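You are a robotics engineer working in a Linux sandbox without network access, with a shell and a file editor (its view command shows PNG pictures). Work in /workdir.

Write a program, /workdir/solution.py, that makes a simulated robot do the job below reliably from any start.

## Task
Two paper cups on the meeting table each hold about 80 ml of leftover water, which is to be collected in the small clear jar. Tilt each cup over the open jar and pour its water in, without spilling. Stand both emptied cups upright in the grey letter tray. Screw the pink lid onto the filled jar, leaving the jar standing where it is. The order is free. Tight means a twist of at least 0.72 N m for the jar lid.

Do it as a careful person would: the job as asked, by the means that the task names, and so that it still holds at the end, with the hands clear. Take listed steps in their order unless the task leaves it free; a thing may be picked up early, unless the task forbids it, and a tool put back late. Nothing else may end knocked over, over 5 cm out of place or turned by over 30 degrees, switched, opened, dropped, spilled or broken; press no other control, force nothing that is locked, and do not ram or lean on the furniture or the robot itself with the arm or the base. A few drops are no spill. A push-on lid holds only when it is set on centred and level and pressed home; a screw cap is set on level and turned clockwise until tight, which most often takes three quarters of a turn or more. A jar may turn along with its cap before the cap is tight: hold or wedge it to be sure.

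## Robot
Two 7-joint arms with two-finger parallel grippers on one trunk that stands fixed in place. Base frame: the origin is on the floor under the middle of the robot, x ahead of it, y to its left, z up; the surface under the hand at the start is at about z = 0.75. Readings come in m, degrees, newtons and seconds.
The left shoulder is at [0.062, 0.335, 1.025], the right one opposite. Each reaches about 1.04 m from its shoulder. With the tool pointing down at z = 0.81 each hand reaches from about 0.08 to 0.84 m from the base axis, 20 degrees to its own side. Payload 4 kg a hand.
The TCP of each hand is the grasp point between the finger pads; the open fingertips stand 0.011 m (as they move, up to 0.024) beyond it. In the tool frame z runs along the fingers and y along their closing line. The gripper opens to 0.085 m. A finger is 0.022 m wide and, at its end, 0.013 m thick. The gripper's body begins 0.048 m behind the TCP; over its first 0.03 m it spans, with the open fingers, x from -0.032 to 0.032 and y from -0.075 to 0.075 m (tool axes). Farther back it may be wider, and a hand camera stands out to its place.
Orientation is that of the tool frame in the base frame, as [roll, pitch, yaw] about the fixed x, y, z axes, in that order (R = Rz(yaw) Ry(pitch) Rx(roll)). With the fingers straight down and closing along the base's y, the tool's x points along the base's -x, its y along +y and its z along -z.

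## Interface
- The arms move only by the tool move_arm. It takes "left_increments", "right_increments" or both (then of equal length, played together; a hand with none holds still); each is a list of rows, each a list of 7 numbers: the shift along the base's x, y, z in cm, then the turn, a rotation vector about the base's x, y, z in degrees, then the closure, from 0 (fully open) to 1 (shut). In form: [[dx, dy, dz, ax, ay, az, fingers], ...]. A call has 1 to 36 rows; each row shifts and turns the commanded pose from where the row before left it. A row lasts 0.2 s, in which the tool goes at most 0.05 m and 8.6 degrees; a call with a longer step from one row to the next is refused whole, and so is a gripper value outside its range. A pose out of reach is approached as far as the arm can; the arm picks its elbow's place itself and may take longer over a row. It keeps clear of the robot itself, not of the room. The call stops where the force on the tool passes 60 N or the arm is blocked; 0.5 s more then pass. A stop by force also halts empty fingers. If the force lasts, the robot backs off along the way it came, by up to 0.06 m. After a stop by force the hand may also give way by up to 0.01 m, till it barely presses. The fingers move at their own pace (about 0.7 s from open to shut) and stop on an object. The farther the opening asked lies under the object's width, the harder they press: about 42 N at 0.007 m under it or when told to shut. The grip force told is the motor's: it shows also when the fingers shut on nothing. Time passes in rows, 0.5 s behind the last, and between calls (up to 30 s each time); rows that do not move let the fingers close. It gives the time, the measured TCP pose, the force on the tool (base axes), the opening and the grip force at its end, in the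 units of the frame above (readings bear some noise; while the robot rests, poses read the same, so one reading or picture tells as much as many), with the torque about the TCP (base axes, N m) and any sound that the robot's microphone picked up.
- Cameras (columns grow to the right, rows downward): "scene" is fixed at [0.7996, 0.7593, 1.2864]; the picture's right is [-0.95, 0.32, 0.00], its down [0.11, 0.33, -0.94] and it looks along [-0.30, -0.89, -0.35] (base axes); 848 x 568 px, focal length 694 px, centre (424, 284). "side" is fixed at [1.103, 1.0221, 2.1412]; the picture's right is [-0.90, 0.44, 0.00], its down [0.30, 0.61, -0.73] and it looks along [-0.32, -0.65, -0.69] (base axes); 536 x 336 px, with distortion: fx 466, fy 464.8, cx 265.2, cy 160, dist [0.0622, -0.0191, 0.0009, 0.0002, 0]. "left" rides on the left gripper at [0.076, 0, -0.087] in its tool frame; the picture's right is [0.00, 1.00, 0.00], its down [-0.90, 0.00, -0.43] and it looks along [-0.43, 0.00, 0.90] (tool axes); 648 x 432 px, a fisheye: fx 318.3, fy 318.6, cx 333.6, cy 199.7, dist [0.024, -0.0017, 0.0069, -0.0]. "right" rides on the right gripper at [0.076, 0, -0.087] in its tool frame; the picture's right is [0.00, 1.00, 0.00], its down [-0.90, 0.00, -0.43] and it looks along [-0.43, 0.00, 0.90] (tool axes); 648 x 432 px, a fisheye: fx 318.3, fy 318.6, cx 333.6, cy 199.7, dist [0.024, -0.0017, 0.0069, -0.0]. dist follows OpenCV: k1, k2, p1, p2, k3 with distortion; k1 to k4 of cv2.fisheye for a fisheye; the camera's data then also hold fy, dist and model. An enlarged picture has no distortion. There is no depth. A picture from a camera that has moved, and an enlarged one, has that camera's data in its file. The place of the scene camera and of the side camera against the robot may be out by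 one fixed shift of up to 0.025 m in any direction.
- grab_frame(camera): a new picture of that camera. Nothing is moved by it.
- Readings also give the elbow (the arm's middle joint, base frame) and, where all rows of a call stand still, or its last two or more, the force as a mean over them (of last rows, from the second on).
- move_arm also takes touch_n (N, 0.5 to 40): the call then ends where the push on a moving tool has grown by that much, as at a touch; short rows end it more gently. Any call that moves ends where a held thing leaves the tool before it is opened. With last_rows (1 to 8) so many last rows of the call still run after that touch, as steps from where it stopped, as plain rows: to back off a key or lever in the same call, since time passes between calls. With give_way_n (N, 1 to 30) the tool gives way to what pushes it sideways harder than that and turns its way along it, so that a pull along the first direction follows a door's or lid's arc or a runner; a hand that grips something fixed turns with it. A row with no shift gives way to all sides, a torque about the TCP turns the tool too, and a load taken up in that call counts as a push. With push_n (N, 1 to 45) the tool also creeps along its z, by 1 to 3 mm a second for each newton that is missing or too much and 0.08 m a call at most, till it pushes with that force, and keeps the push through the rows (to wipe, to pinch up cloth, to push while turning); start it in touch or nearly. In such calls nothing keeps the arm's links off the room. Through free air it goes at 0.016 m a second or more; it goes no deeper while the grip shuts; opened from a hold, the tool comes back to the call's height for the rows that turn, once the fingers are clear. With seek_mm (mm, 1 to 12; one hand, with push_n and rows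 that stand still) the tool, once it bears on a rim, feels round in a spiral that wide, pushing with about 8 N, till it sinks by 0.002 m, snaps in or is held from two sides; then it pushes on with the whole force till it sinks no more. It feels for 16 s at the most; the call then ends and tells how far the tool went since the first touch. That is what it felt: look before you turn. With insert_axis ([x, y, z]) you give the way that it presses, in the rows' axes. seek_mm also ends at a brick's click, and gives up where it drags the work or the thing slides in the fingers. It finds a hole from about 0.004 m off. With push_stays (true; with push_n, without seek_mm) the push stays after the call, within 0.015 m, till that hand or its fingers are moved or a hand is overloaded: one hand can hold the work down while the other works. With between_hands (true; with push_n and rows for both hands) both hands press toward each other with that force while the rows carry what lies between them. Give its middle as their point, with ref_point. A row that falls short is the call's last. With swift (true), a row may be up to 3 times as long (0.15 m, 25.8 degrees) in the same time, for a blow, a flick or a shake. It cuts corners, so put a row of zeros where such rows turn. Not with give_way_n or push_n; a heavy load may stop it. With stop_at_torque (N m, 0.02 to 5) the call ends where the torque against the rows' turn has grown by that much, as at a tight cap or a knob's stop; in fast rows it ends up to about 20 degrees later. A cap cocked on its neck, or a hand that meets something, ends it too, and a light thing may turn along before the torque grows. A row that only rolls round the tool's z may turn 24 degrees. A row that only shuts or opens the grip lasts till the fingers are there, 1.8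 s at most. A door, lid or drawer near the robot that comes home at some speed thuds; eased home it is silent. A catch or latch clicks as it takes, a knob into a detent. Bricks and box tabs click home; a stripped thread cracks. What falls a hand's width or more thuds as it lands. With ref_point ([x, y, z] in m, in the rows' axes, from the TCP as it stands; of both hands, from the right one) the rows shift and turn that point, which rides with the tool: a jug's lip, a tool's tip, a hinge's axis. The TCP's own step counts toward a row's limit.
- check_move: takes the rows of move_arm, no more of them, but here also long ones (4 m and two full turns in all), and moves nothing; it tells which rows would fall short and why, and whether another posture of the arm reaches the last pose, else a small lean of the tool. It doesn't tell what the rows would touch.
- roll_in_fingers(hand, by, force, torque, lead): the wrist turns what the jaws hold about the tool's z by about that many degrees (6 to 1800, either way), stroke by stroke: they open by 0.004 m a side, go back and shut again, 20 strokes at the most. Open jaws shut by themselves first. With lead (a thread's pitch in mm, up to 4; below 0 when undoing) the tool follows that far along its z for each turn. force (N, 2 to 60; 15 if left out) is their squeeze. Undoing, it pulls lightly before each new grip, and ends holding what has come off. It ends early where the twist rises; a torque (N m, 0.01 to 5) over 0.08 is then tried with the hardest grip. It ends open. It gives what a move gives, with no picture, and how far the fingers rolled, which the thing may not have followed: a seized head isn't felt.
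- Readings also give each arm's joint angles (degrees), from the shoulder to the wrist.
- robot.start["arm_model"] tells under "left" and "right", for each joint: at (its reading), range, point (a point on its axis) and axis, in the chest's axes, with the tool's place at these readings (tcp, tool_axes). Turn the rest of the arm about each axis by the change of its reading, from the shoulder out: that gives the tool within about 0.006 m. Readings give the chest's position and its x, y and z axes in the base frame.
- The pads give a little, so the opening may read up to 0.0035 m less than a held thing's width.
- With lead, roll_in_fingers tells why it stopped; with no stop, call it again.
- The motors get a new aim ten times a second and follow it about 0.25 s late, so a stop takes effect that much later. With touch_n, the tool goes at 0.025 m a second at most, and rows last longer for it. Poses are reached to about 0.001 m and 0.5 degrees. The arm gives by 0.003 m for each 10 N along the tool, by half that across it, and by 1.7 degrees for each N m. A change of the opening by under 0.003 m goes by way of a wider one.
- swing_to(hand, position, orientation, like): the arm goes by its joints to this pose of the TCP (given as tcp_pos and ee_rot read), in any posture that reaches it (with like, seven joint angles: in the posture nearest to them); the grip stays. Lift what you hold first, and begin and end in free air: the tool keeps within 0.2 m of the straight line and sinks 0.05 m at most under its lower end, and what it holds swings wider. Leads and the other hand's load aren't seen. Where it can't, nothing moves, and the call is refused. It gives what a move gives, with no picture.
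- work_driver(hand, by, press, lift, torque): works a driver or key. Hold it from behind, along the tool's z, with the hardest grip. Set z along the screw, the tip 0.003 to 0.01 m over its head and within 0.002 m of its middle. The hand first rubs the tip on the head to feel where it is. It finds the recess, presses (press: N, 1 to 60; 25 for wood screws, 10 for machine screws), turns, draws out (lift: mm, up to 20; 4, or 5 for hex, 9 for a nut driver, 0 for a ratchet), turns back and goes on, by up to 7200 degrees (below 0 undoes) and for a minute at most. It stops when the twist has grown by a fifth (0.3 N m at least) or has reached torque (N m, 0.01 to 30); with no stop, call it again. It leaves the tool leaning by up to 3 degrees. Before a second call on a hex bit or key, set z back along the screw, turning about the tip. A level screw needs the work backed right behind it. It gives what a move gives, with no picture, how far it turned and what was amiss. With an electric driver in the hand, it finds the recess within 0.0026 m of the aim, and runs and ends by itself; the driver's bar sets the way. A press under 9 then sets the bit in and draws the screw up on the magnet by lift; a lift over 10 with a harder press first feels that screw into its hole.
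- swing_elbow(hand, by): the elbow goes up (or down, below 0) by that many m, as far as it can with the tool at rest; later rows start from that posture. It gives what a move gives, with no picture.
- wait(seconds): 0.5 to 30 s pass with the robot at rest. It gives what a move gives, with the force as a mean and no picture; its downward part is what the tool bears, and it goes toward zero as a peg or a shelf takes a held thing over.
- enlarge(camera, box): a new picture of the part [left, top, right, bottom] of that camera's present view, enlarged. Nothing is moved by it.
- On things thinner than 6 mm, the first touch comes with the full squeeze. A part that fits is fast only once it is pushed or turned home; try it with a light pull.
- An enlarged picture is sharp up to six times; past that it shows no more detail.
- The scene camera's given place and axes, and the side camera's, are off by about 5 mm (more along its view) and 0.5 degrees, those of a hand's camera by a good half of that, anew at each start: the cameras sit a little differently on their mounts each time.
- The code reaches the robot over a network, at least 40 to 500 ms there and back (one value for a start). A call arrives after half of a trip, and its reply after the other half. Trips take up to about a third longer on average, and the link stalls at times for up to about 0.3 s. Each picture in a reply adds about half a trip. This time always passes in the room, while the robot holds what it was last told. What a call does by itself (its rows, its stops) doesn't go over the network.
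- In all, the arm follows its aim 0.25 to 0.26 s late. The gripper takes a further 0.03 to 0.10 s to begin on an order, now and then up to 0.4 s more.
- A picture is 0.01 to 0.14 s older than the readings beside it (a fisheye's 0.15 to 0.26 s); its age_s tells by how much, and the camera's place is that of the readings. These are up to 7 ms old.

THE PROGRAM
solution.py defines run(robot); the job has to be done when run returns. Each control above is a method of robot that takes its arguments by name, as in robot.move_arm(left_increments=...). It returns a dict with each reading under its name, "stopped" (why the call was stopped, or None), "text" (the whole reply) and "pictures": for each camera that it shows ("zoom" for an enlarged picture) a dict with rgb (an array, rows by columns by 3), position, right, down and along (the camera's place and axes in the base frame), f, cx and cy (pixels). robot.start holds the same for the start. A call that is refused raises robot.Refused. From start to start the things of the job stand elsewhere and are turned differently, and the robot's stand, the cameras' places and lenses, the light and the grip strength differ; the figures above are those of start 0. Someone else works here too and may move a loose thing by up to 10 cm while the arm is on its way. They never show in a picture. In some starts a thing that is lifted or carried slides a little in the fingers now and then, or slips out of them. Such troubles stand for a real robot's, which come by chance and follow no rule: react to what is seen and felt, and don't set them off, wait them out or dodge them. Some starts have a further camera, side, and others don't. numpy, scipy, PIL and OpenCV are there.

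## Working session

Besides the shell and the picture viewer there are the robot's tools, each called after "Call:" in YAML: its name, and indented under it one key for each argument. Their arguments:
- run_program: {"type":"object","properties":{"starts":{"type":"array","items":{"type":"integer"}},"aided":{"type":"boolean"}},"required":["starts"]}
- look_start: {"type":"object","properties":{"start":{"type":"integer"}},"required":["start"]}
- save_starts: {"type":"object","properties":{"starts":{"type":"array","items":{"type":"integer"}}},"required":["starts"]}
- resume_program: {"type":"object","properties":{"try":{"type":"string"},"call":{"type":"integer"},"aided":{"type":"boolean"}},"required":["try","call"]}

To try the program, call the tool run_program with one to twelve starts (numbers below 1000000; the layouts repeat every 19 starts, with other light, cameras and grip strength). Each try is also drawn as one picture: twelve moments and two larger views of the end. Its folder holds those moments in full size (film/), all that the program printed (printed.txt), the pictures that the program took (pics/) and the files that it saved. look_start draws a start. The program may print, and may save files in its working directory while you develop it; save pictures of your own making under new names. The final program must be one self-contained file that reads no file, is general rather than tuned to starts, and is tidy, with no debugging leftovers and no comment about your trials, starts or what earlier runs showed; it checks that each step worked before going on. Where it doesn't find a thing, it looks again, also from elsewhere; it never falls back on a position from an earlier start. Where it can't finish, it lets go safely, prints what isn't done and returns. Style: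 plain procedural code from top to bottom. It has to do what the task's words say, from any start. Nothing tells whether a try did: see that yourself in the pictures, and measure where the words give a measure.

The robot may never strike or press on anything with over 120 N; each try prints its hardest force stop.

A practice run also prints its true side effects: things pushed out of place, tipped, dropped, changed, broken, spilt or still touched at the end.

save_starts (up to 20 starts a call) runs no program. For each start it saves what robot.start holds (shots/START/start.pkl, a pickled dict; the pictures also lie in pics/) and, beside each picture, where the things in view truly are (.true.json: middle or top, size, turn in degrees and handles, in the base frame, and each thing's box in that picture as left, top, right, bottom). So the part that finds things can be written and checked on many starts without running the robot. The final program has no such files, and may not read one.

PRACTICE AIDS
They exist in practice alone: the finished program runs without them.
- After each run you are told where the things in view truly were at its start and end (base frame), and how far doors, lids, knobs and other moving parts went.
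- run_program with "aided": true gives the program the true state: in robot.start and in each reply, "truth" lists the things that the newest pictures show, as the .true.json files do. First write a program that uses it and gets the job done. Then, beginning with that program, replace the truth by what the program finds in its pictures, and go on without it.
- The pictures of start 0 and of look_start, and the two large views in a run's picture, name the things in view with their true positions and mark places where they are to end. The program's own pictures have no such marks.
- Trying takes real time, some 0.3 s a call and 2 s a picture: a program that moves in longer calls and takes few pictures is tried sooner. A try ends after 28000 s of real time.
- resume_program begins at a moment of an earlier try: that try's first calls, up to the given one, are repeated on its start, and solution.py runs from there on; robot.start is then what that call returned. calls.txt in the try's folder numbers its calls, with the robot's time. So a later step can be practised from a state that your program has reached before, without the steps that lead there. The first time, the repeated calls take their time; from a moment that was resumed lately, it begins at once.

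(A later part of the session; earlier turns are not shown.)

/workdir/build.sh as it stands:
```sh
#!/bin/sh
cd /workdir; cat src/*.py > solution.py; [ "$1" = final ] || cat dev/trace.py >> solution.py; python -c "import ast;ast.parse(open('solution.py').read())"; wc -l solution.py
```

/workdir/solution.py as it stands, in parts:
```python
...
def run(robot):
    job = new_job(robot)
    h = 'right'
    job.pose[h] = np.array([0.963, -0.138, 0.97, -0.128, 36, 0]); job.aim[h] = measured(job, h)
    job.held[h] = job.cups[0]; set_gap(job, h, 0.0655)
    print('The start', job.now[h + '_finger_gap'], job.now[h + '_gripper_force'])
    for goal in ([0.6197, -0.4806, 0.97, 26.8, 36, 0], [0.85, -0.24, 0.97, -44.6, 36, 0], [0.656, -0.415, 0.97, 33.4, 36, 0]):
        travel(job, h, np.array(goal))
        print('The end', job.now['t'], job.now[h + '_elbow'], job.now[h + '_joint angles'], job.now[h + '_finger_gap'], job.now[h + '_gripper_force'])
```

```bash
cd /workdir && cut -c1-260 runs/047_start2/trace.txt; cut -c1-230 runs/047_start2/moves.txt
```

```text
The start 0.0658 0.2
The end 226.9 [0.2273, -0.4642, 1.3843] [-37.2, 30.8, 1.3, 107.2, 100.1, -48.5, -54.1] 0.0658 0.1
The end 243.2 [0.3953, -0.1932, 1.2364] [23.3, 59.8, -0.5, 46.0, -122.4, -63.2, 89.2] 0.0658 0.0
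The end 261.9 [0.2584, -0.446, 1.3776] [-29.1, 33.0, 1.6, 103.3, 100.5, -48.6, -56.4] 0.0658 0.1
216.4 right 3 rows [0.9628, -0.1371, 0.9713] elbow [0.4281, -0.2575, 1.214] [12.2, 63.4, -14.6, 39.1, 48.3, 31.4, -44.1] F [0.7, 1.2, -0.2] 0.0658 0.2 ['heard: thud', 'stopped in row 3 (right hand): the held thing left the tool; t
221.5 right 0 rows [0.9037, -0.3104, 0.9701] elbow [0.3782, -0.3453, 1.2993] [-1.9, 49.3, 0.1, 68.6, 133.4, -12.4, -127.6] F [0.9, -1.1, 0.3] 0.0658 0.1 []
225.1 right 0 rows [0.7791, -0.4292, 0.9705] elbow [0.3106, -0.4279, 1.3504] [-20.2, 39.5, 0.1, 89.3, 96.7, -30.4, -73.1] F [0.0, -0.5, -0.4] 0.0658 0.1 []
226.9 right 0 rows [0.6194, -0.4813, 0.9704] elbow [0.2273, -0.4642, 1.3843] [-37.2, 30.8, 1.3, 107.2, 100.1, -48.5, -54.1] F [-1.0, 0.7, 1.2] 0.0658 0.1 []
228.9 right 0 rows [0.7566, -0.4793, 0.9692] elbow [0.2936, -0.4294, 1.3614] [-22.5, 36.9, 0.4, 94.7, 87.9, -25.2, -67.8] F [-0.2, 0.3, -0.1] 0.0658 0.0 []
231.3 right 0 rows [0.8501, -0.4393, 0.9691] elbow [0.3463, -0.3783, 1.3313] [-8.5, 43.4, -1.6, 81.5, 62.8, 2.0, -62.9] F [0.5, -0.5, 0.3] 0.0658 0.0 []
240.8 right 0 rows [0.8848, -0.3572, 0.9698] elbow [0.3847, -0.2903, 1.2914] [8.1, 50.7, -0.1, 66.0, -115.5, -31.1, 97.1] F [0.1, 0.7, 0.4] 0.0658 0.0 []
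243.2 right 0 rows [0.8497, -0.2398, 0.9696] elbow [0.3953, -0.1932, 1.2364] [23.3, 59.8, -0.5, 46.0, -122.4, -63.2, 89.2] F [-0.2, 0.7, 0.3] 0.0658 0.0 []
245.6 right 0 rows [0.8889, -0.329, 0.9702] elbow [0.3819, -0.2793, 1.2876] [9.3, 51.3, -1.5, 64.3, -116.5, -32.4, 99.0] F [0.1, -0.5, -0.4] 0.0658 0.0 []
248.3 right 0 rows [0.8655, -0.386, 0.97] elbow [0.3546, -0.3554, 1.3238] [-4.1, 44.5, -1.5, 78.8, -134.1, -4.0, 133.5] F [-0.9, -0.3, 0.0] 0.0658 0.0 []
251.5 right 0 rows [0.7836, -0.4133, 0.9701] elbow [0.3094, -0.4087, 1.3548] [-17.0, 38.4, -0.4, 92.0, -90.8, 24.1, 110.2] F [-0.6, -0.4, 0.3] 0.0658 0.0 []
261.9 right 0 rows [0.6561, -0.4148, 0.9696] elbow [0.2584, -0.446, 1.3776] [-29.1, 33.0, 1.6, 103.3, 100.5, -48.6, -56.4] F [-0.1, 0.2, -1.1] 0.0658 0.1 []
```

```bash
cd /workdir && sed -i "s/set_gap(job, h, 0.0655)/job.gap[h] = 0.0665/" solution.py && cat >> solution.py <<'E'


def swing(job, hand, pose):
    return False
E
```

```text
(no output)
```

Call:
resume_program:
  try: "031_start2"
  call: 101

```text
start 2: the program ran to its end; ended at 275 s after 39 calls; force stops 0; side effects: cup is still touched; picture: runs/048_start2/film.png
truly, at the start (base frame, m): paper cup middle [0.601, 0.062, 0.806], turned 145.0 degrees; plastic jar middle [0.416, -0.281, 0.796], turned -103.0 degrees; letter tray top [0.961, -0.074, 0.754], turned -35.0 degrees; paper cup middle [0.575, -0.418, 0.806], turned -75.0 degrees; jar lid middle [0.42, -0.15, 0.757], turned -90.0 degrees
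truly, at the end (base frame, m): paper cup middle [0.601, 0.062, 0.806], turned 145.0 degrees; plastic jar middle [0.416, -0.281, 0.796], turned -103.0 degrees; letter tray top [0.961, -0.074, 0.754], turned -35.0 degrees; paper cup middle [0.67, -0.41, 0.993], turned -52.0 degrees; jar lid middle [0.42, -0.15, 0.757], turned -90.0 degrees
The start 0.0677 0.8
The end 236.1 [0.1762, -0.5402, 1.3716] [-59.8, 35.2, -31.7, 106.2, -65.3, 32.2, 117.9] 0.0674 0.1
The end 255.5 [0.4221, -0.2467, 1.223] [13.9, 62.5, -29.2, 45.8, -97.5, -73.8, 84.6] 0.0674 0.7
The end 274.6 [0.2411, -0.4807, 1.3758] [-38.5, 34.0, -11.7, 103.0, -74.2, 41.9, 121.4] 0.0674 1.1
```

```bash
cd /workdir && cut -c1-260 runs/048_start2/trace.txt; cut -c1-330 runs/048_start2/moves.txt
```

```text
The start 0.0677 0.8
226.4 elbow 0.031 [0.36, -0.3792, 1.3166] [-8.8, 46.5, -5.5, 75.5, -61.4, 12.0, 73.9] None []
The end 236.1 [0.1762, -0.5402, 1.3716] [-59.8, 35.2, -31.7, 106.2, -65.3, 32.2, 117.9] 0.0674 0.1
243.3 elbow 0.03 [0.2835, -0.5111, 1.3298] [-38.6, 43.8, -35.3, 91.0, -77.7, -2.7, 105.0] None ['right hand out of reach, approached as far as the arm can: row 1']
The end 255.5 [0.4221, -0.2467, 1.223] [13.9, 62.5, -29.2, 45.8, -97.5, -73.8, 84.6] 0.0674 0.7
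265.8 elbow 0.031 [0.3538, -0.3889, 1.323] [-9.6, 45.3, -11.6, 78.7, -103.7, -8.5, 108.1] None []
The end 274.6 [0.2411, -0.4807, 1.3758] [-38.5, 34.0, -11.7, 103.0, -74.2, 41.9, 121.4] 0.0674 1.1
215.7 right 4 rows [0.9469, -0.1812, 0.9695] elbow [0.414, -0.2939, 1.2479] [7.0, 58.2, -14.3, 51.2, 49.1, 22.9, -43.9] F [-0.8, 0.6, 0.1] 0.0677 0.2 []
217.2 right 4 rows [0.9313, -0.2266, 0.9696] elbow [0.4033, -0.3304, 1.2683] [0.6, 54.9, -16.7, 59.2, 48.9, 17.1, -39.7] F [0.3, -0.6, -0.7] 0.0677 0.7 []
218.6 right 4 rows [0.9173, -0.2681, 0.9696] elbow [0.3925, -0.3738, 1.2796] [-6.6, 53.0, -21.2, 64.8, 48.6, 12.9, -34.0] F [1.4, -0.5, 0.2] 0.0677 0.6 []
220.0 right 4 rows [0.9029, -0.3099, 0.9693] elbow [0.3785, -0.4244, 1.2789] [-15.7, 52.9, -29.7, 68.1, 48.3, 12.4, -25.7] F [0.3, -0.7, -0.8] 0.0677 0.2 []
221.4 right 4 rows [0.8743, -0.3402, 0.9691] elbow [0.3554, -0.4666, 1.2878] [-23.3, 51.4, -34.7, 74.6, 48.9, 9.5, -20.7] F [0.1, -0.3, -0.7] 0.0677 1.0 []
227.8 right 4 rows [0.843, -0.3701, 0.9678] elbow [0.3357, -0.4343, 1.3223] [-20.0, 45.1, -17.2, 81.1, -62.8, 10.6, 84.8] F [-1.2, -0.1, 0.8] 0.0677 0.6 []
229.1 right 4 rows [0.8108, -0.3999, 0.9691] elbow [0.314, -0.4707, 1.3309] [-27.5, 43.5, -21.2, 85.7, -67.2, 13.5, 94.9] F [-0.6, 0.1, -0.3] 0.0677 0.5 []
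230.5 right 4 rows [0.7801, -0.4313, 0.9699] elbow [0.2893, -0.4935, 1.3354] [-34.2, 42.2, -23.3, 88.6, -66.0, 17.9, 98.8] F [0.0, 0.0, -0.4] 0.0677 1.0 []
231.9 right 4 rows [0.7383, -0.4434, 0.9705] elbow [0.256, -0.5158, 1.3462] [-41.5, 40.1, -27.8, 94.5, -67.5, 19.6, 105.5] F [-0.6, -0.6, -0.1] 0.0677 0.3 []
233.3 right 4 rows [0.6994, -0.4561, 0.9697] elbow [0.2264, -0.5305, 1.3548] [-48.4, 38.8, -30.7, 99.1, -68.1, 23.0, 111.2] F [-0.1, 0.2, -0.5] 0.0677 0.8 []
234.7 right 4 rows [0.6582, -0.4693, 0.9709] elbow [0.2017, -0.5393, 1.3667] [-54.4, 36.7, -31.7, 103.2, -67.2, 27.3, 115.0] F [-0.4, 0.0, 0.6] 0.068 0.3 []
236.1 right 4 rows [0.6202, -0.4824, 0.9706] elbow [0.1762, -0.5402, 1.3716] [-59.8, 35.2, -31.7, 106.2, -65.3, 32.2, 117.9] F [-1.2, 0.0, -0.1] 0.0674 0.1 []
237.5 right 4 rows [0.6654, -0.4814, 0.9689] elbow [0.1997, -0.5378, 1.3614] [-54.4, 37.1, -32.2, 103.2, -69.8, 24.1, 115.2] F [-0.4, -0.3, 0.5] 0.0674 0.8 []
238.9 right 4 rows [0.7115, -0.4809, 0.9685] elbow [0.2288, -0.5333, 1.3539] [-48.7, 39.3, -32.3, 99.0, -73.4, 16.2, 112.1] F [0.9, -0.4, -0.2] 0.0674 1.2 []
240.4 right 4 rows [0.7549, -0.4807, 0.9685] elbow [0.261, -0.5233, 1.3426] [-42.7, 41.4, -31.8, 94.4, -76.6, 8.1, 108.4] F [1.0, -0.2, -1.6] 0.0674 0.3 []
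241.8 right 3 rows [0.7875, -0.466, 0.9698] elbow [0.2796, -0.5282, 1.3267] [-40.5, 44.9, -38.8, 91.0, -80.6, -4.9, 109.6] F [0.7, 0.6, 0.3] 0.0674 0.5 []
244.6 right 3 rows [0.8189, -0.4529, 0.9687] elbow [0.3119, -0.5019, 1.3188] [-32.9, 46.3, -36.5, 86.5, -80.3, -12.8, 102.7] F [0.2, -0.3, -0.2] 0.0674 0.3 []
245.9 right 3 rows [0.8481, -0.4417, 0.9714] elbow [0.3352, -0.4721, 1.309] [-26.3, 48.2, -34.5, 81.0, -82.9, -20.2, 99.5] F [-0.7, -0.2, -0.6] 0.0674 0.4 []
247.3 right 3 rows [0.859, -0.4131, 0.9704] elbow [0.3571, -0.4469, 1.3001] [-20.1, 49.6, -34.5, 78.3, -82.9, -29.5, 93.9] F [0.4, -0.1, 0.0] 0.0674 0.2 []
248.6 right 3 rows [0.8726, -0.3865, 0.9678] elbow [0.3787, -0.4102, 1.2885] [-13.3, 52.1, -33.6, 72.4, -87.0, -38.1, 92.5] F [0.3, 0.9, -0.5] 0.0674 0.8 []
250.6 right 3 rows [0.8828, -0.3586, 0.9691] elbow [0.4005, -0.375, 1.2714] [-6.6, 54.7, -32.3, 65.9, -89.8, -46.5, 90.7] F [-0.4, -0.7, 0.0] 0.0674 1.0 []
252.7 right 4 rows [0.8717, -0.32, 0.9691] elbow [0.4075, -0.3332, 1.2607] [0.4, 56.3, -31.1, 61.6, -92.3, -55.9, 87.0] F [-0.2, -0.2, -0.4] 0.0674 0.0 []
254.1 right 4 rows [0.8598, -0.2809, 0.968] elbow [0.4135, -0.2919, 1.2454] [7.2, 58.8, -30.1, 55.4, -94.9, -64.8, 84.9] F [0.4, 0.2, -0.7] 0.0674 0.6 []
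255.5 right 4 rows [0.8484, -0.2425, 0.9702] elbow [0.4221, -0.2467, 1.223] [13.9, 62.5, -29.2, 45.8, -97.5, -73.8, 84.6] F [-0.4, 0.5, -0.8] 0.0674 0.7 []
256.8 right 3 rows [0.8625, -0.2704, 0.9697] elbow [0.4159, -0.2873, 1.2404] [8.1, 59.3, -30.2, 53.6, -95.5, -65.3, 86.1] F [0.8, 0.6, -0.4] 0.0674 0.8 []
258.2 right 3 rows [0.8757, -0.301, 0.9681] elbow [0.4114, -0.323, 1.2558] [2.0, 57.0, -31.1, 59.8, -93.0, -56.2, 88.4] F [0.1, -0.1, 0.1] 0.0674 0.3 []
259.4 right 3 rows [0.8889, -0.3308, 0.97] elbow [0.4033, -0.3605, 1.2628] [-3.9, 55.6, -32.1, 63.5, -91.0, -47.5, 92.3] F [0.2, -1.3, 0.1] 0.0674 0.7 []
260.7 right 3 rows [0.8814, -0.3482, 0.9698] elbow [0.3854, -0.3935, 1.2822] [-9.9, 52.7, -33.2, 70.4, -88.1, -38.5, 93.7] F [-0.7, 0.4, 0.2] 0.0674 0.9 []
262.0 right 3 rows [0.8736, -0.3671, 0.9704] elbow [0.3697, -0.4241, 1.2947] [-15.7, 50.9, -34.3, 75.0, -86.3, -30.3, 97.2] F [-0.3, -0.2, -0.3] 0.0674 0.5 []
264.0 right 3 rows [0.8652, -0.3849, 0.9683] elbow [0.3572, -0.4569, 1.2954] [-22.3, 50.4, -36.9, 78.1, -85.4, -22.6, 103.6] F [0.7, -0.1, -0.2] 0.0674 0.6 []
267.2 right 3 rows [0.8397, -0.3952, 0.9686] elbow [0.3326, -0.405, 1.337] [-14.1, 42.7, -11.4, 84.5, -101.2, 0.8, 111.2] F [0.3, 0.1, -0.7] 0.0674 0.8 []
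268.4 right 3 rows [0.8107, -0.4042, 0.9697] elbow [0.3162, -0.4221, 1.3463] [-19.0, 40.4, -11.9, 89.2, -94.6, 8.8, 111.1] F [0.2, -0.3, -0.6] 0.0674 0.2 []
269.6 right 3 rows [0.7831, -0.4133, 0.9694] elbow [0.2985, -0.4399, 1.3507] [-23.7, 39.1, -11.6, 91.9, -86.9, 17.6, 110.2] F [0.1, 0.0, 0.3] 0.0674 0.5 []
271.8 right 4 rows [0.7415, -0.4151, 0.9674] elbow [0.2786, -0.4584, 1.3624] [-29.0, 37.0, -12.3, 96.8, -84.4, 25.5, 115.5] F [0.2, 0.0, 0.0] 0.0674 0.1 []
273.2 right 4 rows [0.6962, -0.4176, 0.9687] elbow [0.2558, -0.4696, 1.3689] [-34.2, 35.1, -12.1, 100.5, -79.3, 34.4, 118.2] F [1.8, 0.0, -0.4] 0.0674 0.2 []
274.6 right 4 rows [0.6552, -0.4189, 0.967] elbow [0.2411, -0.4807, 1.3758] [-38.5, 34.0, -11.7, 103.0, -74.2, 41.9, 121.4] F [0.0, -0.2, 0.0] 0.0674 1.1 []
```

```bash
cd /workdir && for f in dev/chaos*.py; do echo "== $f"; cat $f; done; cat src/85_lid.py
```

```text
== dev/chaos.py

# ---- fault injection (development only)
_rng = np.random.default_rng()
_done = set()
def _once(key):
    if key in _done: return False
    _done.add(key); return True
def _nudge(job, thing, key):
    if _once(key):
        a, r = _rng.uniform(0, 6.283), _rng.uniform(.04, .1)
        thing.at = thing.at + np.r_[r * np.cos(a), r * np.sin(a), [_rng.uniform(-10, 10)] * (len(thing.at) - 2)]
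        print(job.now['t'], 'CHAOS', key, thing.at.round(3))
def _pre(name, act):
    f = globals()[name]
    def g(job, *a, **k):
        act(job, *a); return f(job, *a, **k)
    globals()[name] = g
_pre('pick_cup', lambda job, hand, cup: _nudge(job, cup, 'cup%d' % id(cup)))
_pre('pour', lambda job, hand, cup: _nudge(job, job.jar, 'jar%d' % id(cup)))
def _tray(job, hand, cup, near=None):
    _nudge(job, job.tray, 'tray')
_pre('stand_cup', _tray)
_pre('pick_lid', lambda job, hand, pitch: _nudge(job, job.lid, 'lid'))
def _hj(job, hand):
    need(not _once('holdfail'), 'CHAOS hold')
    _nudge(job, job.jar, 'jarhold')
_pre('hold_jar', _hj)
_sl = screw_lid
def screw_lid(job, hand, foot, turns, pitch):
    if _once('screw'):
        move(job, hand, poses(foot + (grip_height(pitch) - .002) * UP, turns[0] - 24, pitch)); need(False, 'CHAOS screw')
    _sl(job, hand, foot, turns, pitch)
== dev/chaos2.py

# ---- fault injection (development only): skip the cups, turn the lid upside down first
_hs = hollow_side_up
_n = [0]
def hollow_side_up(view, foot):
    rings = [arc(foot + LID_HEIGHT * UP, radius, 0, 0, 350, 36) for radius in np.linspace(0.02, 0.032, 25)]
    light = sample(view["light"], project(view, np.array(rings)))
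    r = _hs(view, foot); _n[0] += 1
    print('The hollow', np.median((light - np.minimum.accumulate(light))[10:].max(0)).round(2), r)
    return r or _n[0] == 1
def clear_cup(job, cup): pass
== dev/chaos3.py

# ---- fault injection (development only): push emptied cups over, to practise standing them up
_rng = np.random.default_rng()
def _push_over(job, cup, spread):
    for _ in range(30):
        hand = HANDS[_rng.integers(2)]
        az = bearing(at(cup.at, 0) - SHOULDER[hand]) + _rng.uniform(-spread, spread)
        end = poses(at(cup.at, 0.098) + 0.012 * heading(az), az, 14)
        plan = np.array([[raised(shifted(end, 0.11)), shifted(end, 0.11), end]])
        if np.isfinite(effort(job, hand, plan, 0.01, [cup])[0]): break
    else:
        print('The chaos finds no way'); return False
    choose(job, hand, plan, np.zeros(1))
    set_gap(job, hand, 0.0)
    move(job, hand, plan[0, 1], speed=0.02)
    try_move(job, hand, plan[0, 2], speed=0.012)
    move(job, hand, raised(shifted(job.pose[hand], 0.02)), speed=0.02)
    set_gap(job, hand, FULL_GAP)
    park(job, hand)
    print('The chaos pushed at', job.now['t'], cup.at.round(3), round(az))
    cup.at = None
    return True
def _work(job, cup):
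    fails = 0
    for n in range(7):
        step = recover_cup if cup.at is None else clear_cup
        if not stored(job, cup) and not attempt(job, step, cup):
            let_go(job); fails += 1
            if fails > 2: break
    print('The cup is', 'stored' if stored(job, cup) else 'LOST', job.now['t'])
    return stored(job, cup)
_ft = find_tipped
def find_tipped(*a):
    r = _ft(*a); print('   tipped', r[0].round(3), round(r[1], 2), [(np.round(o['centre'], 3), o.get('tilt')) for o in _truth[0] or [] if 'cup' in o['name'] and o.get('tilt', 0) > 5]); return r
_wrap('pinch_cup', lambda job, a, r: print(job.now['t'], 'pinch', job.pose[a[0]].round(3), job.now[a[0] + '_finger_gap'], job.now[a[0] + '_gripper_force']))
def run(robot):
    job = new_job(robot)
    begin(job)
    first, second = sorted(job.cups, key=lambda cup: remoteness(job, cup))
    _work(job, first)
    for _ in range(2):
        if stored(job, first) and attempt(job, _push_over, first, 35): _work(job, first)
    if not stored(job, first): return
    try:
        hand = best_hand(job, second)
        pick_cup(job, hand, second); pour(job, hand, second); stand_cup(job, hand, second, second.at); park(job, hand)
        _push_over(job, second, 120)
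    except Exception as e:
        print('The chaos failed', e); let_go(job)
    _work(job, second)
def room_for_next(job, cup, spots): return 25 * length(spots[:, :2])
== dev/chaos4.py

# ---- fault injection (development only): let each emptied cup fall into the tray from low down, skip the lid
_dropped = set()
_sd = set_down
def set_down(job, hand, lowest):
    cup = job.held.get(hand)
    if among(cup, job.cups) and cup.stood and not cup.full and id(cup) not in _dropped and beside_tray(job, cup.at) < 0:
        _dropped.add(id(cup))
        _sd(job, hand, lowest)
        cup.stood = False
        print('The chaos marks the cup as fallen', job.now['t'], cup.at.round(3))
        return
    _sd(job, hand, lowest)
def close_jar(job): job.closed = True


# ---------------------------------------------------------------- the lid

def lid_hold(job, hand, view):
    """Where the middle of the held lid's lower edge is, in the tool frame."""
    foot, fit = find_lid(view, view["tcp"] - LID_GRIP * UP)
    need(gripping(job, hand), "the lid has slipped from the fingers")
    need(fit > 0.5, "the lid sits badly in the fingers")
    return (foot - view["tcp"]) @ view["axes"]


def over_lid(job, hand):
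    """Bring a hand over the lid's place. Gives the pose of the grip there."""
    plans, efforts = lid_plans(job, hand, job.lid.at, job.lid.pitch)
    return plans[choose(job, hand, plans, efforts, LID_TRAVEL), 1]


def lay_lid(job, hand):
    """Put the held lid down at its place on the table."""
    grip = over_lid(job, hand)
    need(gripping(job, hand), "the lid has slipped from the fingers")
    move(job, hand, shifted(grip, up=0.03), speed=0.025)
    set_down(job, hand, shifted(grip, up=-0.003))


def turn_lid_over(job, giver, offset):
    """Pass the held lid to the other hand, which takes it by its closed side and lays it down again."""
    taker, side = OTHER[giver], SIDE[giver]
    spot, pitch = lid_place(job, taker)
    offer = poses(HANDOVER, -side * job.lid.pitch, 0, -side * 90)
    offer[:3] -= frames(offer) @ offset
    take = shifted(poses(HANDOVER, side * 90, pitch - 89), grip_height(pitch) - LID_HEIGHT)
    travel(job, giver, offer)
    need(gripping(job, giver), "the lid has slipped from the fingers")
    travel(job, taker, shifted(take, 0.1))
    move(job, taker, take, speed=0.008, touch_n=5)
    set_gap(job, taker, 0.0)
    need(gripping(job, taker), "the fingers shut beside the lid")
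    job.held[taker], job.lid.at, job.lid.pitch = job.held.pop(giver), spot, pitch
    set_gap(job, giver, FULL_GAP)
    move(job, giver, shifted(offer, 0.1), speed=0.012)
    park(job, giver)
    lay_lid(job, taker)
    park(job, taker)


def pick_lid(job, hand, pitch):
    """Grip the lid from above and lift it a little. If it lay upside down, it is turned over and gripped anew."""
    for _ in range(6):
        job.lid.pitch = pitch
        grip = over_lid(job, hand)
        if not as_planned(job, hand, job.lid):
            continue
        move(job, hand, shifted(np.r_[job.lid.at, grip[2:]], up=0.04), speed=0.025)
        if not stays(job, hand, job.lid):
            continue
        grip[:2] = job.lid.at
        move(job, hand, [shifted(grip, up=0.025), grip], speed=0.008)
        set_gap(job, hand, 0.0)
        need(gripping(job, hand), "the fingers shut beside the lid")
        job.held[hand] = job.lid
        move(job, hand, shifted(grip, up=0.03), speed=0.012)
        view = look(job, hand)
        offset = lid_hold(job, hand, view)
        if not hollow_side_up(view, view["tcp"] + view["axes"] @ offset):
            return
        turn_lid_over(job, hand, offset)
    raise RuntimeError("the lid wasn't found in one place for long enough")


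def hold_jar(job, hand):
    reach_round(job, hand, job.jar)
    need(stays(job, hand, job.jar), "the jar isn't between the fingers")
    move(job, hand, grip_poses(job, job.jar, job.pose[hand][3], JAR_PITCH))
    set_gap(job, hand, 0.0)
    need(gripping(job, hand), "the fingers shut beside the jar")
    job.held[hand] = job.jar


def grip_on_jar(job, hand):
    """See how the lid lies on the jar between the loose fingers, and grip it so. Gives its lower edge's middle."""
    foot, fit = find_lid(look(job, hand), at(job.jar.at, LID_SEATED))
    job.capped = fit > 0.5 and foot[2] < TABLE + LID_SEATED + 0.004
    job.jar.fit = capped_fit if job.capped else jar_fit
    job.held[hand] = job.lid
    need(fit > 0.5, "the lid has fallen off the jar")
    move(job, hand, poses(foot + grip_height(job.pose[hand][4]) * UP, *job.pose[hand][3:5]))
    set_gap(job, hand, 0.0)
    need(gripping(job, hand), "the fingers have lost the lid")
    return foot


def seat_lid(job, hand, azimuth, pitch):
    """Set the held lid over the jar's neck, down to the thread, and loosen the fingers so that it settles."""
    travel(job, hand, poses(at(job.jar.at, 0.155), azimuth, pitch), LID_TRAVEL)
    view = look(job, hand)
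    offset = lid_hold(job, hand, view)
    jar, fit = find_round(jar_fit, [view], job.jar.at + square(0.015, 0.002), 0.002)
    aim = (jar if fit > 0.2 else job.jar.at) - (view["tcp"] - job.pose[hand][:3])[:2]
    move(job, hand, turn_poses(aim, JAR_HEIGHT + 0.008, azimuth, pitch, offset), speed=0.012)
    try_move(job, hand, turn_poses(aim, LID_SEATED - 0.004, azimuth, pitch, offset), speed=0.0015, touch_n=5)
    tcp, axes = measured(job, hand)
    if (tcp + axes @ offset)[2] > TABLE + LID_SEATED + 0.002:
        still = rows_for(job, hand, job.pose[hand][None])
        job.now = job.robot.move_arm(**still, push_n=8, seek_mm=5, insert_axis=[0, 0, -1])
        job.aim[hand] = measured(job, hand)
        job.pose[hand] = np.r_[job.aim[hand][0], job.pose[hand][3:]]
    set_gap(job, hand, LID_LOOSE)
    move(job, hand, shifted(job.pose[hand], up=0.004))


def screw_lid(job, hand, foot, turns, pitch):
    """Turn the seated lid clockwise until it is tight: stroke by stroke, and in small steps once it resists."""
    turned, resisted, twist = 0.0, None, 0.0

    def on_thread(start, stop, press):
        way = np.linspace(start, stop, int(abs(stop - start) / 6) + 2)
        sunk = press + THREAD_LEAD * (turned + (start - way).clip(0)) / 360
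        return poses(foot + (grip_height(pitch) - sunk[:, None]) * UP, way, pitch)

    while twist < TIGHT and turned < 1100 and (resisted is None or turned < resisted + 90):
        start = job.pose[hand][3]
        if start - turns[-1] < 5:
            set_gap(job, hand, LID_LOOSE)
            move(job, hand, on_thread(start, turns[0], 0))
            set_gap(job, hand, 0.0)
            need(gripping(job, hand), "the fingers have lost the lid")
            continue
        if resisted is not None:
            move(job, hand, on_thread(start, start - 5, 0.001))
        elif try_move(job, hand, on_thread(start, turns[-1], 0.0015), spin=6, stop_at_torque=0.4):
            resisted = turned + start - job.pose[hand][3]
        turned += start - job.pose[hand][3]
        twist = job.now[hand + "_moment"][2]
        if resisted is None and twist > 0.4:
            resisted = turned
        elif resisted is not None and turned > resisted + 40 and twist < 0.25:
            resisted = None
    need(twist > TIGHT_ENOUGH, "the lid doesn't get tight")
    print(f"The lid is tight: it took a twist of {twist:.2f} N m after {turned:.0f} degrees.")


def close_jar(job):
    """Hold the jar with one hand and screw the lid on with the other."""
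    locate(job, job.jar, *([] if job.capped else [job.lid]))
    hand, pitch = best_for_lid(job)
    holder = OTHER[hand]
    job.lid.tries.append((hand, pitch))
    if not job.capped:
        pick_lid(job, hand, pitch)
    aside = at(job.jar.at, LID_TRAVEL) + 0.22 * heading(job.edge[0] + 90 * SIDE[hand])
    travel(job, hand, poses(aside, bearing(aside - SHOULDER[hand]), pitch), LID_TRAVEL)
    hold_jar(job, holder)

    turns = stroke(job, hand, pitch, job.pose[holder])
    while len(turns) > 4:
        plan = poses(at(job.jar.at, LID_SEATED + LID_GRIP), turns, pitch)
        if in_reach(job, hand, np.vstack([raised(plan[0], LID_TRAVEL), plan])):
            break
        turns = turns[2:-2]
    need(len(turns) > 4, "there is no room to turn the lid")
    for _ in range(4):
        if job.capped:
            spot = at(job.jar.at, LID_SEATED + grip_height(pitch) + 0.004)
            travel(job, hand, poses(spot, turns[0], pitch), LID_TRAVEL)
        else:
            seat_lid(job, hand, turns[0], pitch)
        foot = grip_on_jar(job, hand)
        if job.capped:
            break
    need(job.capped, "the lid doesn't go over the jar's neck")
    screw_lid(job, hand, foot, turns, pitch)

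    withdraw(job, hand)
    job.closed = stays(job, hand, job.jar)
    park(job, hand)
    withdraw(job, holder)
    park(job, holder)
```

```bash
cd /workdir && ./build.sh && cat dev/chaos2.py >> solution.py
```

```text
1646 solution.py
```

Call:
run_program:
  starts: [13,5]

```text
start 13: the program ran to its end; ended at 358 s after 163 calls; force stops 0; side effects: none; picture: runs/049_start13/film.png
truly, at the start (base frame, m): paper cup middle [0.605, 0.272, 0.806], turned -143.0 degrees; plastic jar middle [0.763, 0.092, 0.796], turned 32.0 degrees; letter tray top [0.912, -0.177, 0.754], turned 78.0 degrees; paper cup middle [0.789, -0.401, 0.806], turned 98.0 degrees; jar lid middle [0.62, -0.05, 0.757], turned -90.0 degrees
truly, at the end (base frame, m): paper cup middle [0.605, 0.272, 0.806], turned -143.0 degrees; plastic jar middle [0.763, 0.091, 0.796], turned 30.0 degrees; letter tray top [0.912, -0.177, 0.754], turned 78.0 degrees; paper cup middle [0.789, -0.401, 0.806], turned 98.0 degrees
truly, parts that move: cable box lid turns from 0 (shut) to 105 (open) degrees: -0 at the start, -0 to -0 on the way, -0 at the end
The hollow 0.07 False
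Trouble: the fingers shut beside the lid
Trouble: the left arm stopped: out of reach
Trouble: the left arm stopped: out of reach
Trouble: the left arm stopped: out of reach
The hollow 0.06 False
The lid is tight: it took a twist of 1.08 N m after 267 degrees.
Not done: a cup isn't emptied into the jar; a cup isn't emptied into the jar; a cup hasn't been stood in the tray; a cup hasn't been stood in the tray

start 5: the program ran to its end; ended at 467 s after 205 calls; force stops 0; side effects: none; picture: runs/049_start5/film.png
truly, at the start (base frame, m): paper cup middle [0.887, 0.24, 0.806], turned -132.0 degrees; plastic jar middle [0.801, -0.172, 0.796], turned 102.0 degrees; letter tray top [1.084, -0.12, 0.754], turned -74.0 degrees; paper cup middle [0.695, -0.345, 0.806], turned -6.0 degrees
truly, at the end (base frame, m): paper cup middle [0.887, 0.24, 0.806], turned -132.0 degrees; plastic jar middle [0.802, -0.172, 0.796], turned 101.0 degrees; letter tray top [1.084, -0.12, 0.754], turned -74.0 degrees; paper cup middle [0.695, -0.345, 0.806], turned -6.0 degrees
truly, parts that move: cable box lid turns from 0 (shut) to 105 (open) degrees: -0 at the start, -0 to -0 on the way, -0 at the end
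The hollow 0.06 False
The lid was turned over
The hollow 0.89 True
The lid was turned over
The hollow 0.09 False
The lid is tight: it took a twist of 1.11 N m after 266 degrees.
Not done: a cup isn't emptied into the jar; a cup isn't emptied into the jar; a cup hasn't been stood in the tray; a cup hasn't been stood in the tray
```

```bash
cd /workdir && ./build.sh final && for s in 13 5; do cut -c1-220 runs/049_start$s/trace.txt; done
```

```text
1552 solution.py
search jar 6 0 [0.765 0.089] 0.67 cpu 0.2
search lid 6 0 [ 0.62  -0.045] 0.84 cpu 0.2
search cup 6 0 [ 0.793 -0.4  ] 0.7 cpu 0.4
search cup 6 0 [0.603 0.272] 0.71 cpu 0.4
search tray 6 0 [ 0.917 -0.179 78.666] 0.64 cpu 2.5
63.0 survey done
found [('jar', array([0.765, 0.089])), ('cup', array([ 0.793, -0.4  ])), ('cup', array([0.603, 0.272])), ('tray', array([ 0.917, -0.179, 78.666])), ('lid', array([ 0.62 , -0.045]))] [-0.05157625  0.49734046]
76.8 plan left [  0.62  -0.05   0.77 -34.29  72.     0.  ] effort 0.1 best 0.1
76.8 as_planned True [('lid', array([ 0.6203, -0.0499]))]
86.5 lid hold [  0.9   0.1 -24.5] None
The hollow 0.07 False
swing refused it found no way there; nothing moved [ 0.6  -0.11  1.2 ] [  -7.   46.   -0.   84.   82. -106.  -51.]
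Trouble: the fingers shut beside the lid
swing refused it found no way there; nothing moved [ 0.62 -0.05  0.93] [35. 43.  0. 67.  0. 52. -0.]
swing refused it found no way there; nothing moved [ 0.63 -0.01  0.93] [31. 40.  0. 72. -0. 50.  0.]
swing refused it found no way there; nothing moved [ 0.62 -0.05  0.93] [35. 43.  0. 67.  0. 52. -0.]
152.0 STOP left out of reach [  0.625  -0.009   0.935 -31.531  71.833   0.   ] [0.0, 0.7, -0.4]
Trouble: the left arm stopped: out of reach
swing refused it found no way there; nothing moved [ 0.62 -0.05  0.93] [35. 43.  0. 67.  0. 52. -0.]
swing refused it found no way there; nothing moved [ 0.62 -0.05  0.93] [35. 43.  0. 67.  0. 52. -0.]
153.3 STOP left out of reach [  0.625  -0.01    0.935 -31.531  71.833   0.   ] [-0.7, 0.2, -0.3]
Trouble: the left arm stopped: out of reach
swing refused it found no way there; nothing moved [ 0.62 -0.05  0.93] [35. 43.  0. 67.  0. 52. -0.]
swing refused it found no way there; nothing moved [ 0.62 -0.05  0.93] [35. 43.  0. 67.  0. 52. -0.]
154.7 STOP left out of reach [  0.625  -0.01    0.935 -31.531  71.833   0.   ] [0.1, 1.1, 0.5]
Trouble: the left arm stopped: out of reach
179.9 STOP left stopped in row 26 (left hand): the force on the tool changed by as much as was asked; the  [  0.624  -0.009   0.772 -31.608  71.833   0.   ] [-0.1, -0.2, -0.1]
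search lid 2 0 [0.618 0.001] 0.82 cpu 0.1
209.6 survey done
223.7 plan left [  0.62   0.     0.77 -31.01  72.     0.  ] effort 0.1 best 0.1
223.7 as_planned True [('lid', array([ 0.6161, -0.0038]))]
233.0 lid hold [  0.3  -0.2 -23.3] None
The hollow 0.06 False
249.6 plan right [0.75 0.09 0.8  7.3  6.   0.  ] effort 0.5 best 0.5
249.6 as_planned True [('jar', array([0.7653, 0.0922]))]
266.1 lid hold [ -0.2   0.  -23.5] None
270.9 STOP left stopped in row 11 (left hand): the force on the tool changed by as much as was asked; the  [ 0.765  0.092  0.866 40.7   72.     0.   ] [-1.0, 0.5, 0.7]
279.8 seated [ 0.7621  0.0913  0.8618 40.7    72.      0.    ]
settled [0.7623 0.0912 0.8348] True
314.0 STOP left stopped in row 6 (left hand): the torque grew by the amount asked; the commanded pose is n [ 0.762  0.091  0.854 29.169 72.     0.   ] [-0.6, 2.2, 1.4]
The lid is tight: it took a twist of 1.08 N m after 267 degrees.
Not done: a cup isn't emptied into the jar; a cup isn't emptied into the jar; a cup hasn't been stood in the tray; a cup hasn't been stood in the tray
search jar 6 0 [ 0.802 -0.172] 0.8 cpu 0.3
search lid 6 0 [ 0.67  -0.102] 0.86 cpu 0.2
search cup 6 0 [0.887 0.239] 0.65 cpu 0.4
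search cup 6 0 [ 0.695 -0.346] 0.71 cpu 0.3
search tray 6 0 [  1.081  -0.123 286.066] 0.71 cpu 2.3
65.3 survey done
found [('jar', array([ 0.802, -0.172])), ('cup', array([0.887, 0.239])), ('cup', array([ 0.695, -0.346])), ('tray', array([  1.081,  -0.123, 286.066])), ('lid', array([ 0.67 , -0.102]))] [0.25039438 0.54561767]
78.7 plan right [ 0.67 -0.1   0.77 20.96 72.    0.  ] effort 0.1 best 0.1
78.7 as_planned True [('lid', array([ 0.6703, -0.1005]))]
90.1 lid hold [ -0.   -0.1 -23.2] None
The hollow 0.06 False
swing refused it found no way there; nothing moved [0.6  0.11 1.2 ] [  -7.   46.    0.   84.   82. -106.  -51.]
160.1 plan left [  0.64  -0.01   0.77 -31.01  72.     0.  ] effort 0.1 best 0.1
169.0 STOP left stopped in row 24 (left hand): the force on the tool changed by as much as was asked; the  [  0.642  -0.013   0.776 -30.9    72.      0.   ] [-0.3, -0.7, 0.2]
The lid was turned over
206.4 plan right [ 0.64 -0.01  0.77 29.08 72.    0.  ] effort 0.1 best 0.1
206.4 as_planned True [('lid', array([ 0.6417, -0.0127]))]
217.9 lid hold [ -1.    0.6 -27. ] None
The hollow 0.89 True
swing refused it found no way there; nothing moved [0.6  0.11 1.2 ] [  -7.   46.    0.   84.   82. -106.  -51.]
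288.2 plan left [  0.64  -0.01   0.77 -31.01  72.     0.  ] effort 0.1 best 0.1
295.7 STOP left stopped in row 21 (left hand): the force on the tool changed by as much as was asked; the  [  0.64   -0.013   0.779 -31.2    72.      0.   ] [-0.3, 0.1, 1.2]
The lid was turned over
332.7 plan right [ 0.64 -0.01  0.77 29.08 72.    0.  ] effort 0.1 best 0.1
332.7 as_planned True [('lid', array([ 0.6394, -0.013 ]))]
344.2 lid hold [  0.5   0.1 -25.9] None
The hollow 0.09 False
361.1 plan left [  0.79  -0.17   0.8  -34.51   6.     0.  ] effort 0.2 best 0.2
361.1 as_planned True [('jar', array([ 0.8017, -0.1733]))]
379.4 lid hold [ -0.   -0.1 -26.7] None
386.0 STOP right stopped in row 16 (right hand): the force on the tool changed by as much as was asked; the [ 0.801 -0.173  0.86  60.331 72.     0.   ] [0.0, 0.1, 1.3]
389.2 seated [ 0.801  -0.1726  0.8642 60.331  72.      0.    ]
settled [ 0.8014 -0.1721  0.8342] True
422.8 STOP right stopped in row 14 (right hand): the torque grew by the amount asked; the commanded pose is [ 0.802 -0.172  0.854  1.031 72.     0.   ] [0.9, 0.0, 0.2]
The lid is tight: it took a twist of 1.11 N m after 266 degrees.
Not done: a cup isn't emptied into the jar; a cup isn't emptied into the jar; a cup hasn't been stood in the tray; a cup hasn't been stood in the tray
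```

```bash
cd /workdir && awk '$1>86 && $1<160' runs/049_start13/moves.txt | cut -c1-400; echo; awk '$1>86 && $1<150' runs/040_start13/moves.txt | cut -c1-300 | tail -14
```

```text
86.5 left 5 rows [0.6199, -0.0498, 0.8036] elbow [0.3389, 0.1541, 1.2846] [33.5, 51.6, -0.9, 75.3, 1.1, 35.2, -0.4] F [-0.2, 0.0, -0.5] 0.0606 39.0 []
89.9 left 10 rows [0.62, -0.0497, 0.9706] elbow [0.293, 0.182, 1.342] [33.3, 41.1, -1.4, 63.1, 1.0, 57.8, -0.3] F [-0.1, 0.3, -0.9] 0.0606 39.1 []
91.5 left 0 rows [0.6418, 0.1118, 0.9746] elbow [0.2749, 0.2588, 1.3781] [20.0, 32.8, 0.2, 77.8, -1.5, 50.7, 3.6] F [-0.2, 0.1, -0.7] 0.0606 39.2 []
93.1 left 0 rows [0.6218, 0.2603, 0.9795] elbow [0.2402, 0.3192, 1.4037] [5.9, 25.3, -0.1, 89.9, -2.5, 45.6, 7.1] F [-0.3, 0.1, -0.4] 0.0606 39.7 []
94.7 left 0 rows [0.5675, 0.385, 0.9843] elbow [0.1867, 0.3515, 1.4284] [-7.9, 17.9, 0.2, 100.6, -4.4, 41.8, 10.7] F [-0.1, -0.3, -1.2] 0.0606 39.8 []
98.8 left 0 rows [0.7702, 0.3846, 1.2484] elbow [0.1846, 0.3592, 1.4267] [-9.9, 18.0, -2.7, 100.6, 17.2, -24.5, -14.2] F [0.5, -0.9, -0.2] 0.0606 39.2 []
101.5 left 0 rows [0.7703, 0.2959, 1.2387] elbow [0.2033, 0.3547, 1.4199] [-7.0, 19.9, -1.2, 100.6, 40.0, -32.6, -51.4] F [0.5, -0.4, -0.7] 0.0606 38.3 []
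103.6 left 0 rows [0.751, 0.2116, 1.2283] elbow [0.2145, 0.3513, 1.4134] [-5.8, 21.9, -2.1, 100.9, 53.0, -42.2, -77.5] F [-0.3, -0.3, 0.1] 0.0606 37.7 []
105.5 left 0 rows [0.7134, 0.1348, 1.2188] elbow [0.2297, 0.3494, 1.4099] [-4.8, 24.1, -3.1, 100.6, 63.5, -52.5, -100.7] F [0.6, 0.2, -0.1] 0.0606 36.9 []
107.4 left 0 rows [0.6619, 0.0716, 1.209] elbow [0.2441, 0.3421, 1.4018] [-1.9, 26.0, -1.9, 100.7, 70.9, -63.5, -120.9] F [0.9, -0.3, -0.3] 0.0606 36.8 []
109.2 left 0 rows [0.5991, 0.0245, 1.2002] elbow [0.2598, 0.3348, 1.3953] [0.0, 28.2, -1.9, 100.4, 78.1, -74.3, -139.5] F [0.2, 0.5, -0.1] 0.0606 36.8 []
111.2 right 0 rows [0.5666, -0.3023, 1.2155] elbow [0.189, -0.4233, 1.4152] [-33.5, 22.1, 1.0, 99.3, 97.6, -90.7, -58.3] F [0.0, 0.9, 0.0] 0.0851 0.1 []
112.4 right 0 rows [0.5705, -0.2777, 1.2129] elbow [0.2067, -0.4274, 1.4062] [-31.8, 24.5, -1.0, 99.3, 95.8, -91.5, -55.7] F [0.0, 0.7, 0.2] 0.0851 0.0 []
113.4 right 0 rows [0.5747, -0.2532, 1.2111] elbow [0.2287, -0.4288, 1.3974] [-28.3, 27.4, -0.6, 98.4, 93.9, -93.8, -54.1] F [-0.3, -0.1, 0.2] 0.0851 0.0 []
114.3 right 0 rows [0.5795, -0.2294, 1.21] elbow [0.2508, -0.4267, 1.3875] [-25.2, 30.3, -0.7, 97.1, 91.9, -95.9, -52.5] F [-0.2, -0.3, 0.5] 0.0851 0.1 []
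115.3 right 0 rows [0.5833, -0.2054, 1.2081] elbow [0.2699, -0.4187, 1.3783] [-21.3, 33.1, 0.2, 95.4, 89.9, -98.2, -51.8] F [-0.2, -0.6, -0.3] 0.0851 0.1 []
116.4 right 0 rows [0.5872, -0.1805, 1.2053] elbow [0.2944, -0.4173, 1.3613] [-19.4, 36.5, -2.0, 93.4, 88.8, -99.3, -50.9] F [0.5, 0.1, -0.5] 0.0851 0.1 []
117.3 right 0 rows [0.5919, -0.1572, 1.2043] elbow [0.3171, -0.4084, 1.3463] [-15.7, 40.0, -1.6, 90.4, 86.6, -102.0, -50.9] F [-0.4, 0.7, 0.5] 0.0851 0.1 []
118.3 right 0 rows [0.5958, -0.1327, 1.2017] elbow [0.3396, -0.3951, 1.3326] [-12.2, 43.2, -1.6, 87.5, 84.6, -103.9, -50.9] F [-0.6, 0.2, 0.3] 0.0851 0.0 []
119.3 right 0 rows [0.6001, -0.1084, 1.1995] elbow [0.3631, -0.381, 1.3157] [-8.8, 46.8, -1.5, 83.6, 82.6, -106.2, -51.9] F [-0.8, -0.7, -0.9] 0.0851 0.1 []
124.4 right 15 rows [0.6002, -0.0076, 1.1999] elbow [0.3681, -0.3455, 1.3108] [-2.3, 46.8, -8.6, 84.4, 79.6, -94.5, -48.7] F [0.0, 0.7, -0.6] 0.0851 0.0 []
126.4 right 3 rows [0.5839, -0.0043, 1.1973] elbow [0.3665, -0.3472, 1.3138] [-2.1, 46.6, -8.8, 84.6, 81.9, -95.8, -48.6] F [-26.1, -6.3, -0.3] 0.0023 33.3 []
128.1 left 0 rows [0.6515, 0.063, 1.2068] elbow [0.2506, 0.3375, 1.3995] [-0.1, 26.6, 0.4, 100.7, 71.7, -66.9, -125.0] F [0.6, 0.1, 1.0] 0.0606 36.8 ['stopped (right hand): the held thing left the tool; the commanded pose is now the measured one']
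129.2 left 0 rows [0.6624, 0.0719, 1.2096] elbow [0.244, 0.3339, 1.4039] [0.3, 25.9, 1.1, 100.8, 70.1, -64.6, -121.3] F [1.3, 0.0, -0.1] 0.0606 36.7 []
131.0 left 0 rows [0.7133, 0.1353, 1.2195] elbow [0.2315, 0.3347, 1.4083] [0.1, 23.6, 3.5, 101.0, 62.4, -54.4, -101.9] F [-0.1, 0.4, -0.2] 0.0603 36.5 []
133.0 left 0 rows [0.7502, 0.211, 1.2296] elbow [0.2147, 0.347, 1.4164] [-4.9, 21.7, -1.1, 100.9, 53.0, -42.1, -78.1] F [0.0, 0.0, 0.2] 0.0603 36.4 []
135.1 left 0 rows [0.7697, 0.2957, 1.2388] elbow [0.2014, 0.3488, 1.4226] [-5.3, 19.8, 0.9, 100.9, 39.9, -33.2, -51.9] F [0.5, -0.3, 1.2] 0.0603 36.4 []
137.7 left 0 rows [0.77, 0.385, 1.248] elbow [0.1874, 0.3538, 1.4261] [-8.0, 17.9, 0.1, 100.7, 19.7, -25.1, -17.6] F [-0.2, 0.7, 0.5] 0.0603 36.7 []
141.9 left 0 rows [0.5677, 0.3847, 0.9845] elbow [0.1876, 0.3559, 1.4248] [-9.6, 18.0, -2.2, 100.5, -2.8, 41.8, 9.1] F [0.2, -0.1, 0.3] 0.0603 36.1 []
144.1 left 0 rows [0.6217, 0.2613, 0.9658] elbow [0.2455, 0.3184, 1.4019] [5.4, 26.1, -0.9, 91.3, -1.6, 43.4, 6.4] F [0.4, -0.3, -0.6] 0.0603 36.1 []
145.7 left 0 rows [0.6416, 0.1118, 0.9478] elbow [0.284, 0.2563, 1.3719] [19.4, 34.3, -0.9, 80.5, -0.6, 46.6, 3.3] F [0.2, 0.4, 0.0] 0.0603 36.2 []
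147.0 left 0 rows [0.6361, 0.072, 0.9433] elbow [0.2901, 0.2401, 1.3674] [22.6, 36.0, -1.6, 78.1, 0.1, 47.7, 2.3] F [-0.8, -0.7, 0.0] 0.0603 36.1 []
148.1 left 0 rows [0.631, 0.0318, 0.9388] elbow [0.294, 0.2213, 1.3551] [26.2, 38.0, -1.8, 75.3, 1.1, 48.5, 0.7] F [0.4, -0.9, -1.5] 0.0603 35.8 []
150.8 left 4 rows [0.6253, -0.0095, 0.935] elbow [0.3089, 0.2149, 1.345] [25.8, 40.6, -9.2, 71.7, 7.8, 49.9, -4.4] F [0.1, -0.3, -0.5] 0.0603 35.9 []
152.0 left 4 rows [0.6252, -0.0094, 0.935] elbow [0.3089, 0.2149, 1.345] [25.9, 40.6, -9.2, 71.8, 7.8, 49.9, -4.4] F [0.0, 0.7, -0.4] 0.0603 35.3 ['left hand out of reach, approached as far as the arm can: row 2 (row 2: the arm would meet the other arm; short by 0.02 m and 1.0 degrees)']
153.3 left 4 rows [0.6253, -0.0095, 0.9349] elbow [0.3092, 0.218, 1.3454] [25.4, 40.7, -10.1, 71.7, 8.6, 50.0, -4.9] F [-0.7, 0.2, -0.3] 0.0603 35.9 ['left hand out of reach, approached as far as the arm can: row 2 (row 2: the arm would meet the other arm; short by 0.021 m and 2.0 degrees)']
154.7 left 4 rows [0.6253, -0.0095, 0.935] elbow [0.3092, 0.218, 1.3454] [25.4, 40.7, -10.1, 71.7, 8.6, 50.0, -4.9] F [0.1, 1.1, 0.5] 0.0603 36.4 ['left hand out of reach, approached as far as the arm can: row 2 (row 2: the arm would meet the other arm; short by 0.021 m and 2.0 degrees)']

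118.3 right 10 rows [0.5993, -0.1082, 1.2002] elbow [0.3571, -0.4247, 1.3073] [-16.4, 47.9, -14.9, 83.5, 89.2, -98.6, -51.1] F [-0.2, 0.7, 0.0] 0.0851 0.0 []
123.4 right 15 rows [0.5997, -0.0083, 1.1994] elbow [0.3688, -0.3772, 1.3073] [-7.4, 47.9, -17.7, 84.5, 84.0, -89.4, -47.7] F [-0.2, -0.7, 1.0] 0.0851 0.0 []
125.0 right 3 rows [0.5988, -0.0087, 1.1998] elbow [0.3688, -0.3772, 1.3073] [-7.5, 47.9, -17.6, 84.3, 84.2, -89.6, -47.9] F [-2.8, -1.9, 0.2] 0.0609 40.0 []
126.7 left 3 rows [0.6006, 0.0246, 1.2001] elbow [0.2595, 0.3354, 1.3933] [-0.1, 28.3, -2.0, 100.2, 78.1, -74.1, -139.8] F [-0.3, 0.1, 0.6] 0.0852 0.0 []
129.5 left 11 rows [0.5695, 0.1201, 1.2004] elbow [0.2364, 0.373, 1.4044] [-11.0, 25.7, 1.0, 104.7, 85.6, -85.6, -139.6] F [0.3, -0.6, 1.2] 0.0852 0.0 []
131.8 left 0 rows [0.5432, 0.3118, 1.2145] elbow [0.1273, 0.3801, 1.4349] [-34.4, 11.5, 2.0, 105.4, 102.0, -81.1, -109.4] F [-0.2, 0.1, 0.2] 0.0852 0.1 []
134.3 left 0 rows [0.4442, 0.4611, 1.2304] elbow [0.0555, 0.3294, 1.4454] [-51.9, -0.5, 8.3, 101.4, 119.8, -84.9, -80.5] F [-0.4, -0.1, 0.1] 0.0852 0.0 []
135.9 right 0 rows [0.6671, -0.0373, 1.2092] elbow [0.3357, -0.3386, 1.3458] [-0.6, 40.6, -1.8, 89.6, 69.0, -83.5, -46.5] F [-0.5, -0.3, 0.1] 0.0609 39.8 []
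137.4 right 0 rows [0.7274, -0.0957, 1.2195] elbow [0.3015, -0.3375, 1.3744] [-1.0, 34.8, 1.1, 93.3, 60.7, -70.0, -44.3] F [0.6, -0.5, 0.4] 0.0609 39.5 []
139.0 right 0 rows [0.7685, -0.1771, 1.2287] elbow [0.2627, -0.3517, 1.391] [-4.1, 29.2, -0.6, 96.8, 51.6, -54.4, -39.3] F [0.1, -0.2, 0.1] 0.0609 39.8 []
140.6 right 0 rows [0.7849, -0.2775, 1.2383] elbow [0.2276, -0.3513, 1.4093] [-5.8, 23.4, 0.0, 99.0, 39.9, -38.7, -32.6] F [0.0, 0.6, 1.1] 0.0609 40.2 []
142.7 right 0 rows [0.7697, -0.3851, 1.2481] elbow [0.1867, -0.3524, 1.4243] [-7.9, 17.9, 0.4, 100.8, 20.0, -25.2, -17.6] F [-0.4, 0.3, -0.6] 0.0609 39.4 []
147.6 right 0 rows [0.5675, -0.3849, 0.9846] elbow [0.1892, -0.3556, 1.4244] [-9.5, 18.0, -1.9, 100.5, -3.2, 41.8, 9.7] F [0.3, 0.3, -0.8] 0.0 32.2 ['heard: thud', 'stopped (right hand): the held thing left the tool; the commanded pose is now the measured one']
148.8 right 3 rows [0.5676, -0.3849, 0.9848] elbow [0.1892, -0.3556, 1.4244] [-9.5, 18.0, -1.9, 100.5, -3.2, 41.8, 9.7] F [0.4, -0.1, -0.3] 0.0 32.5 []
```

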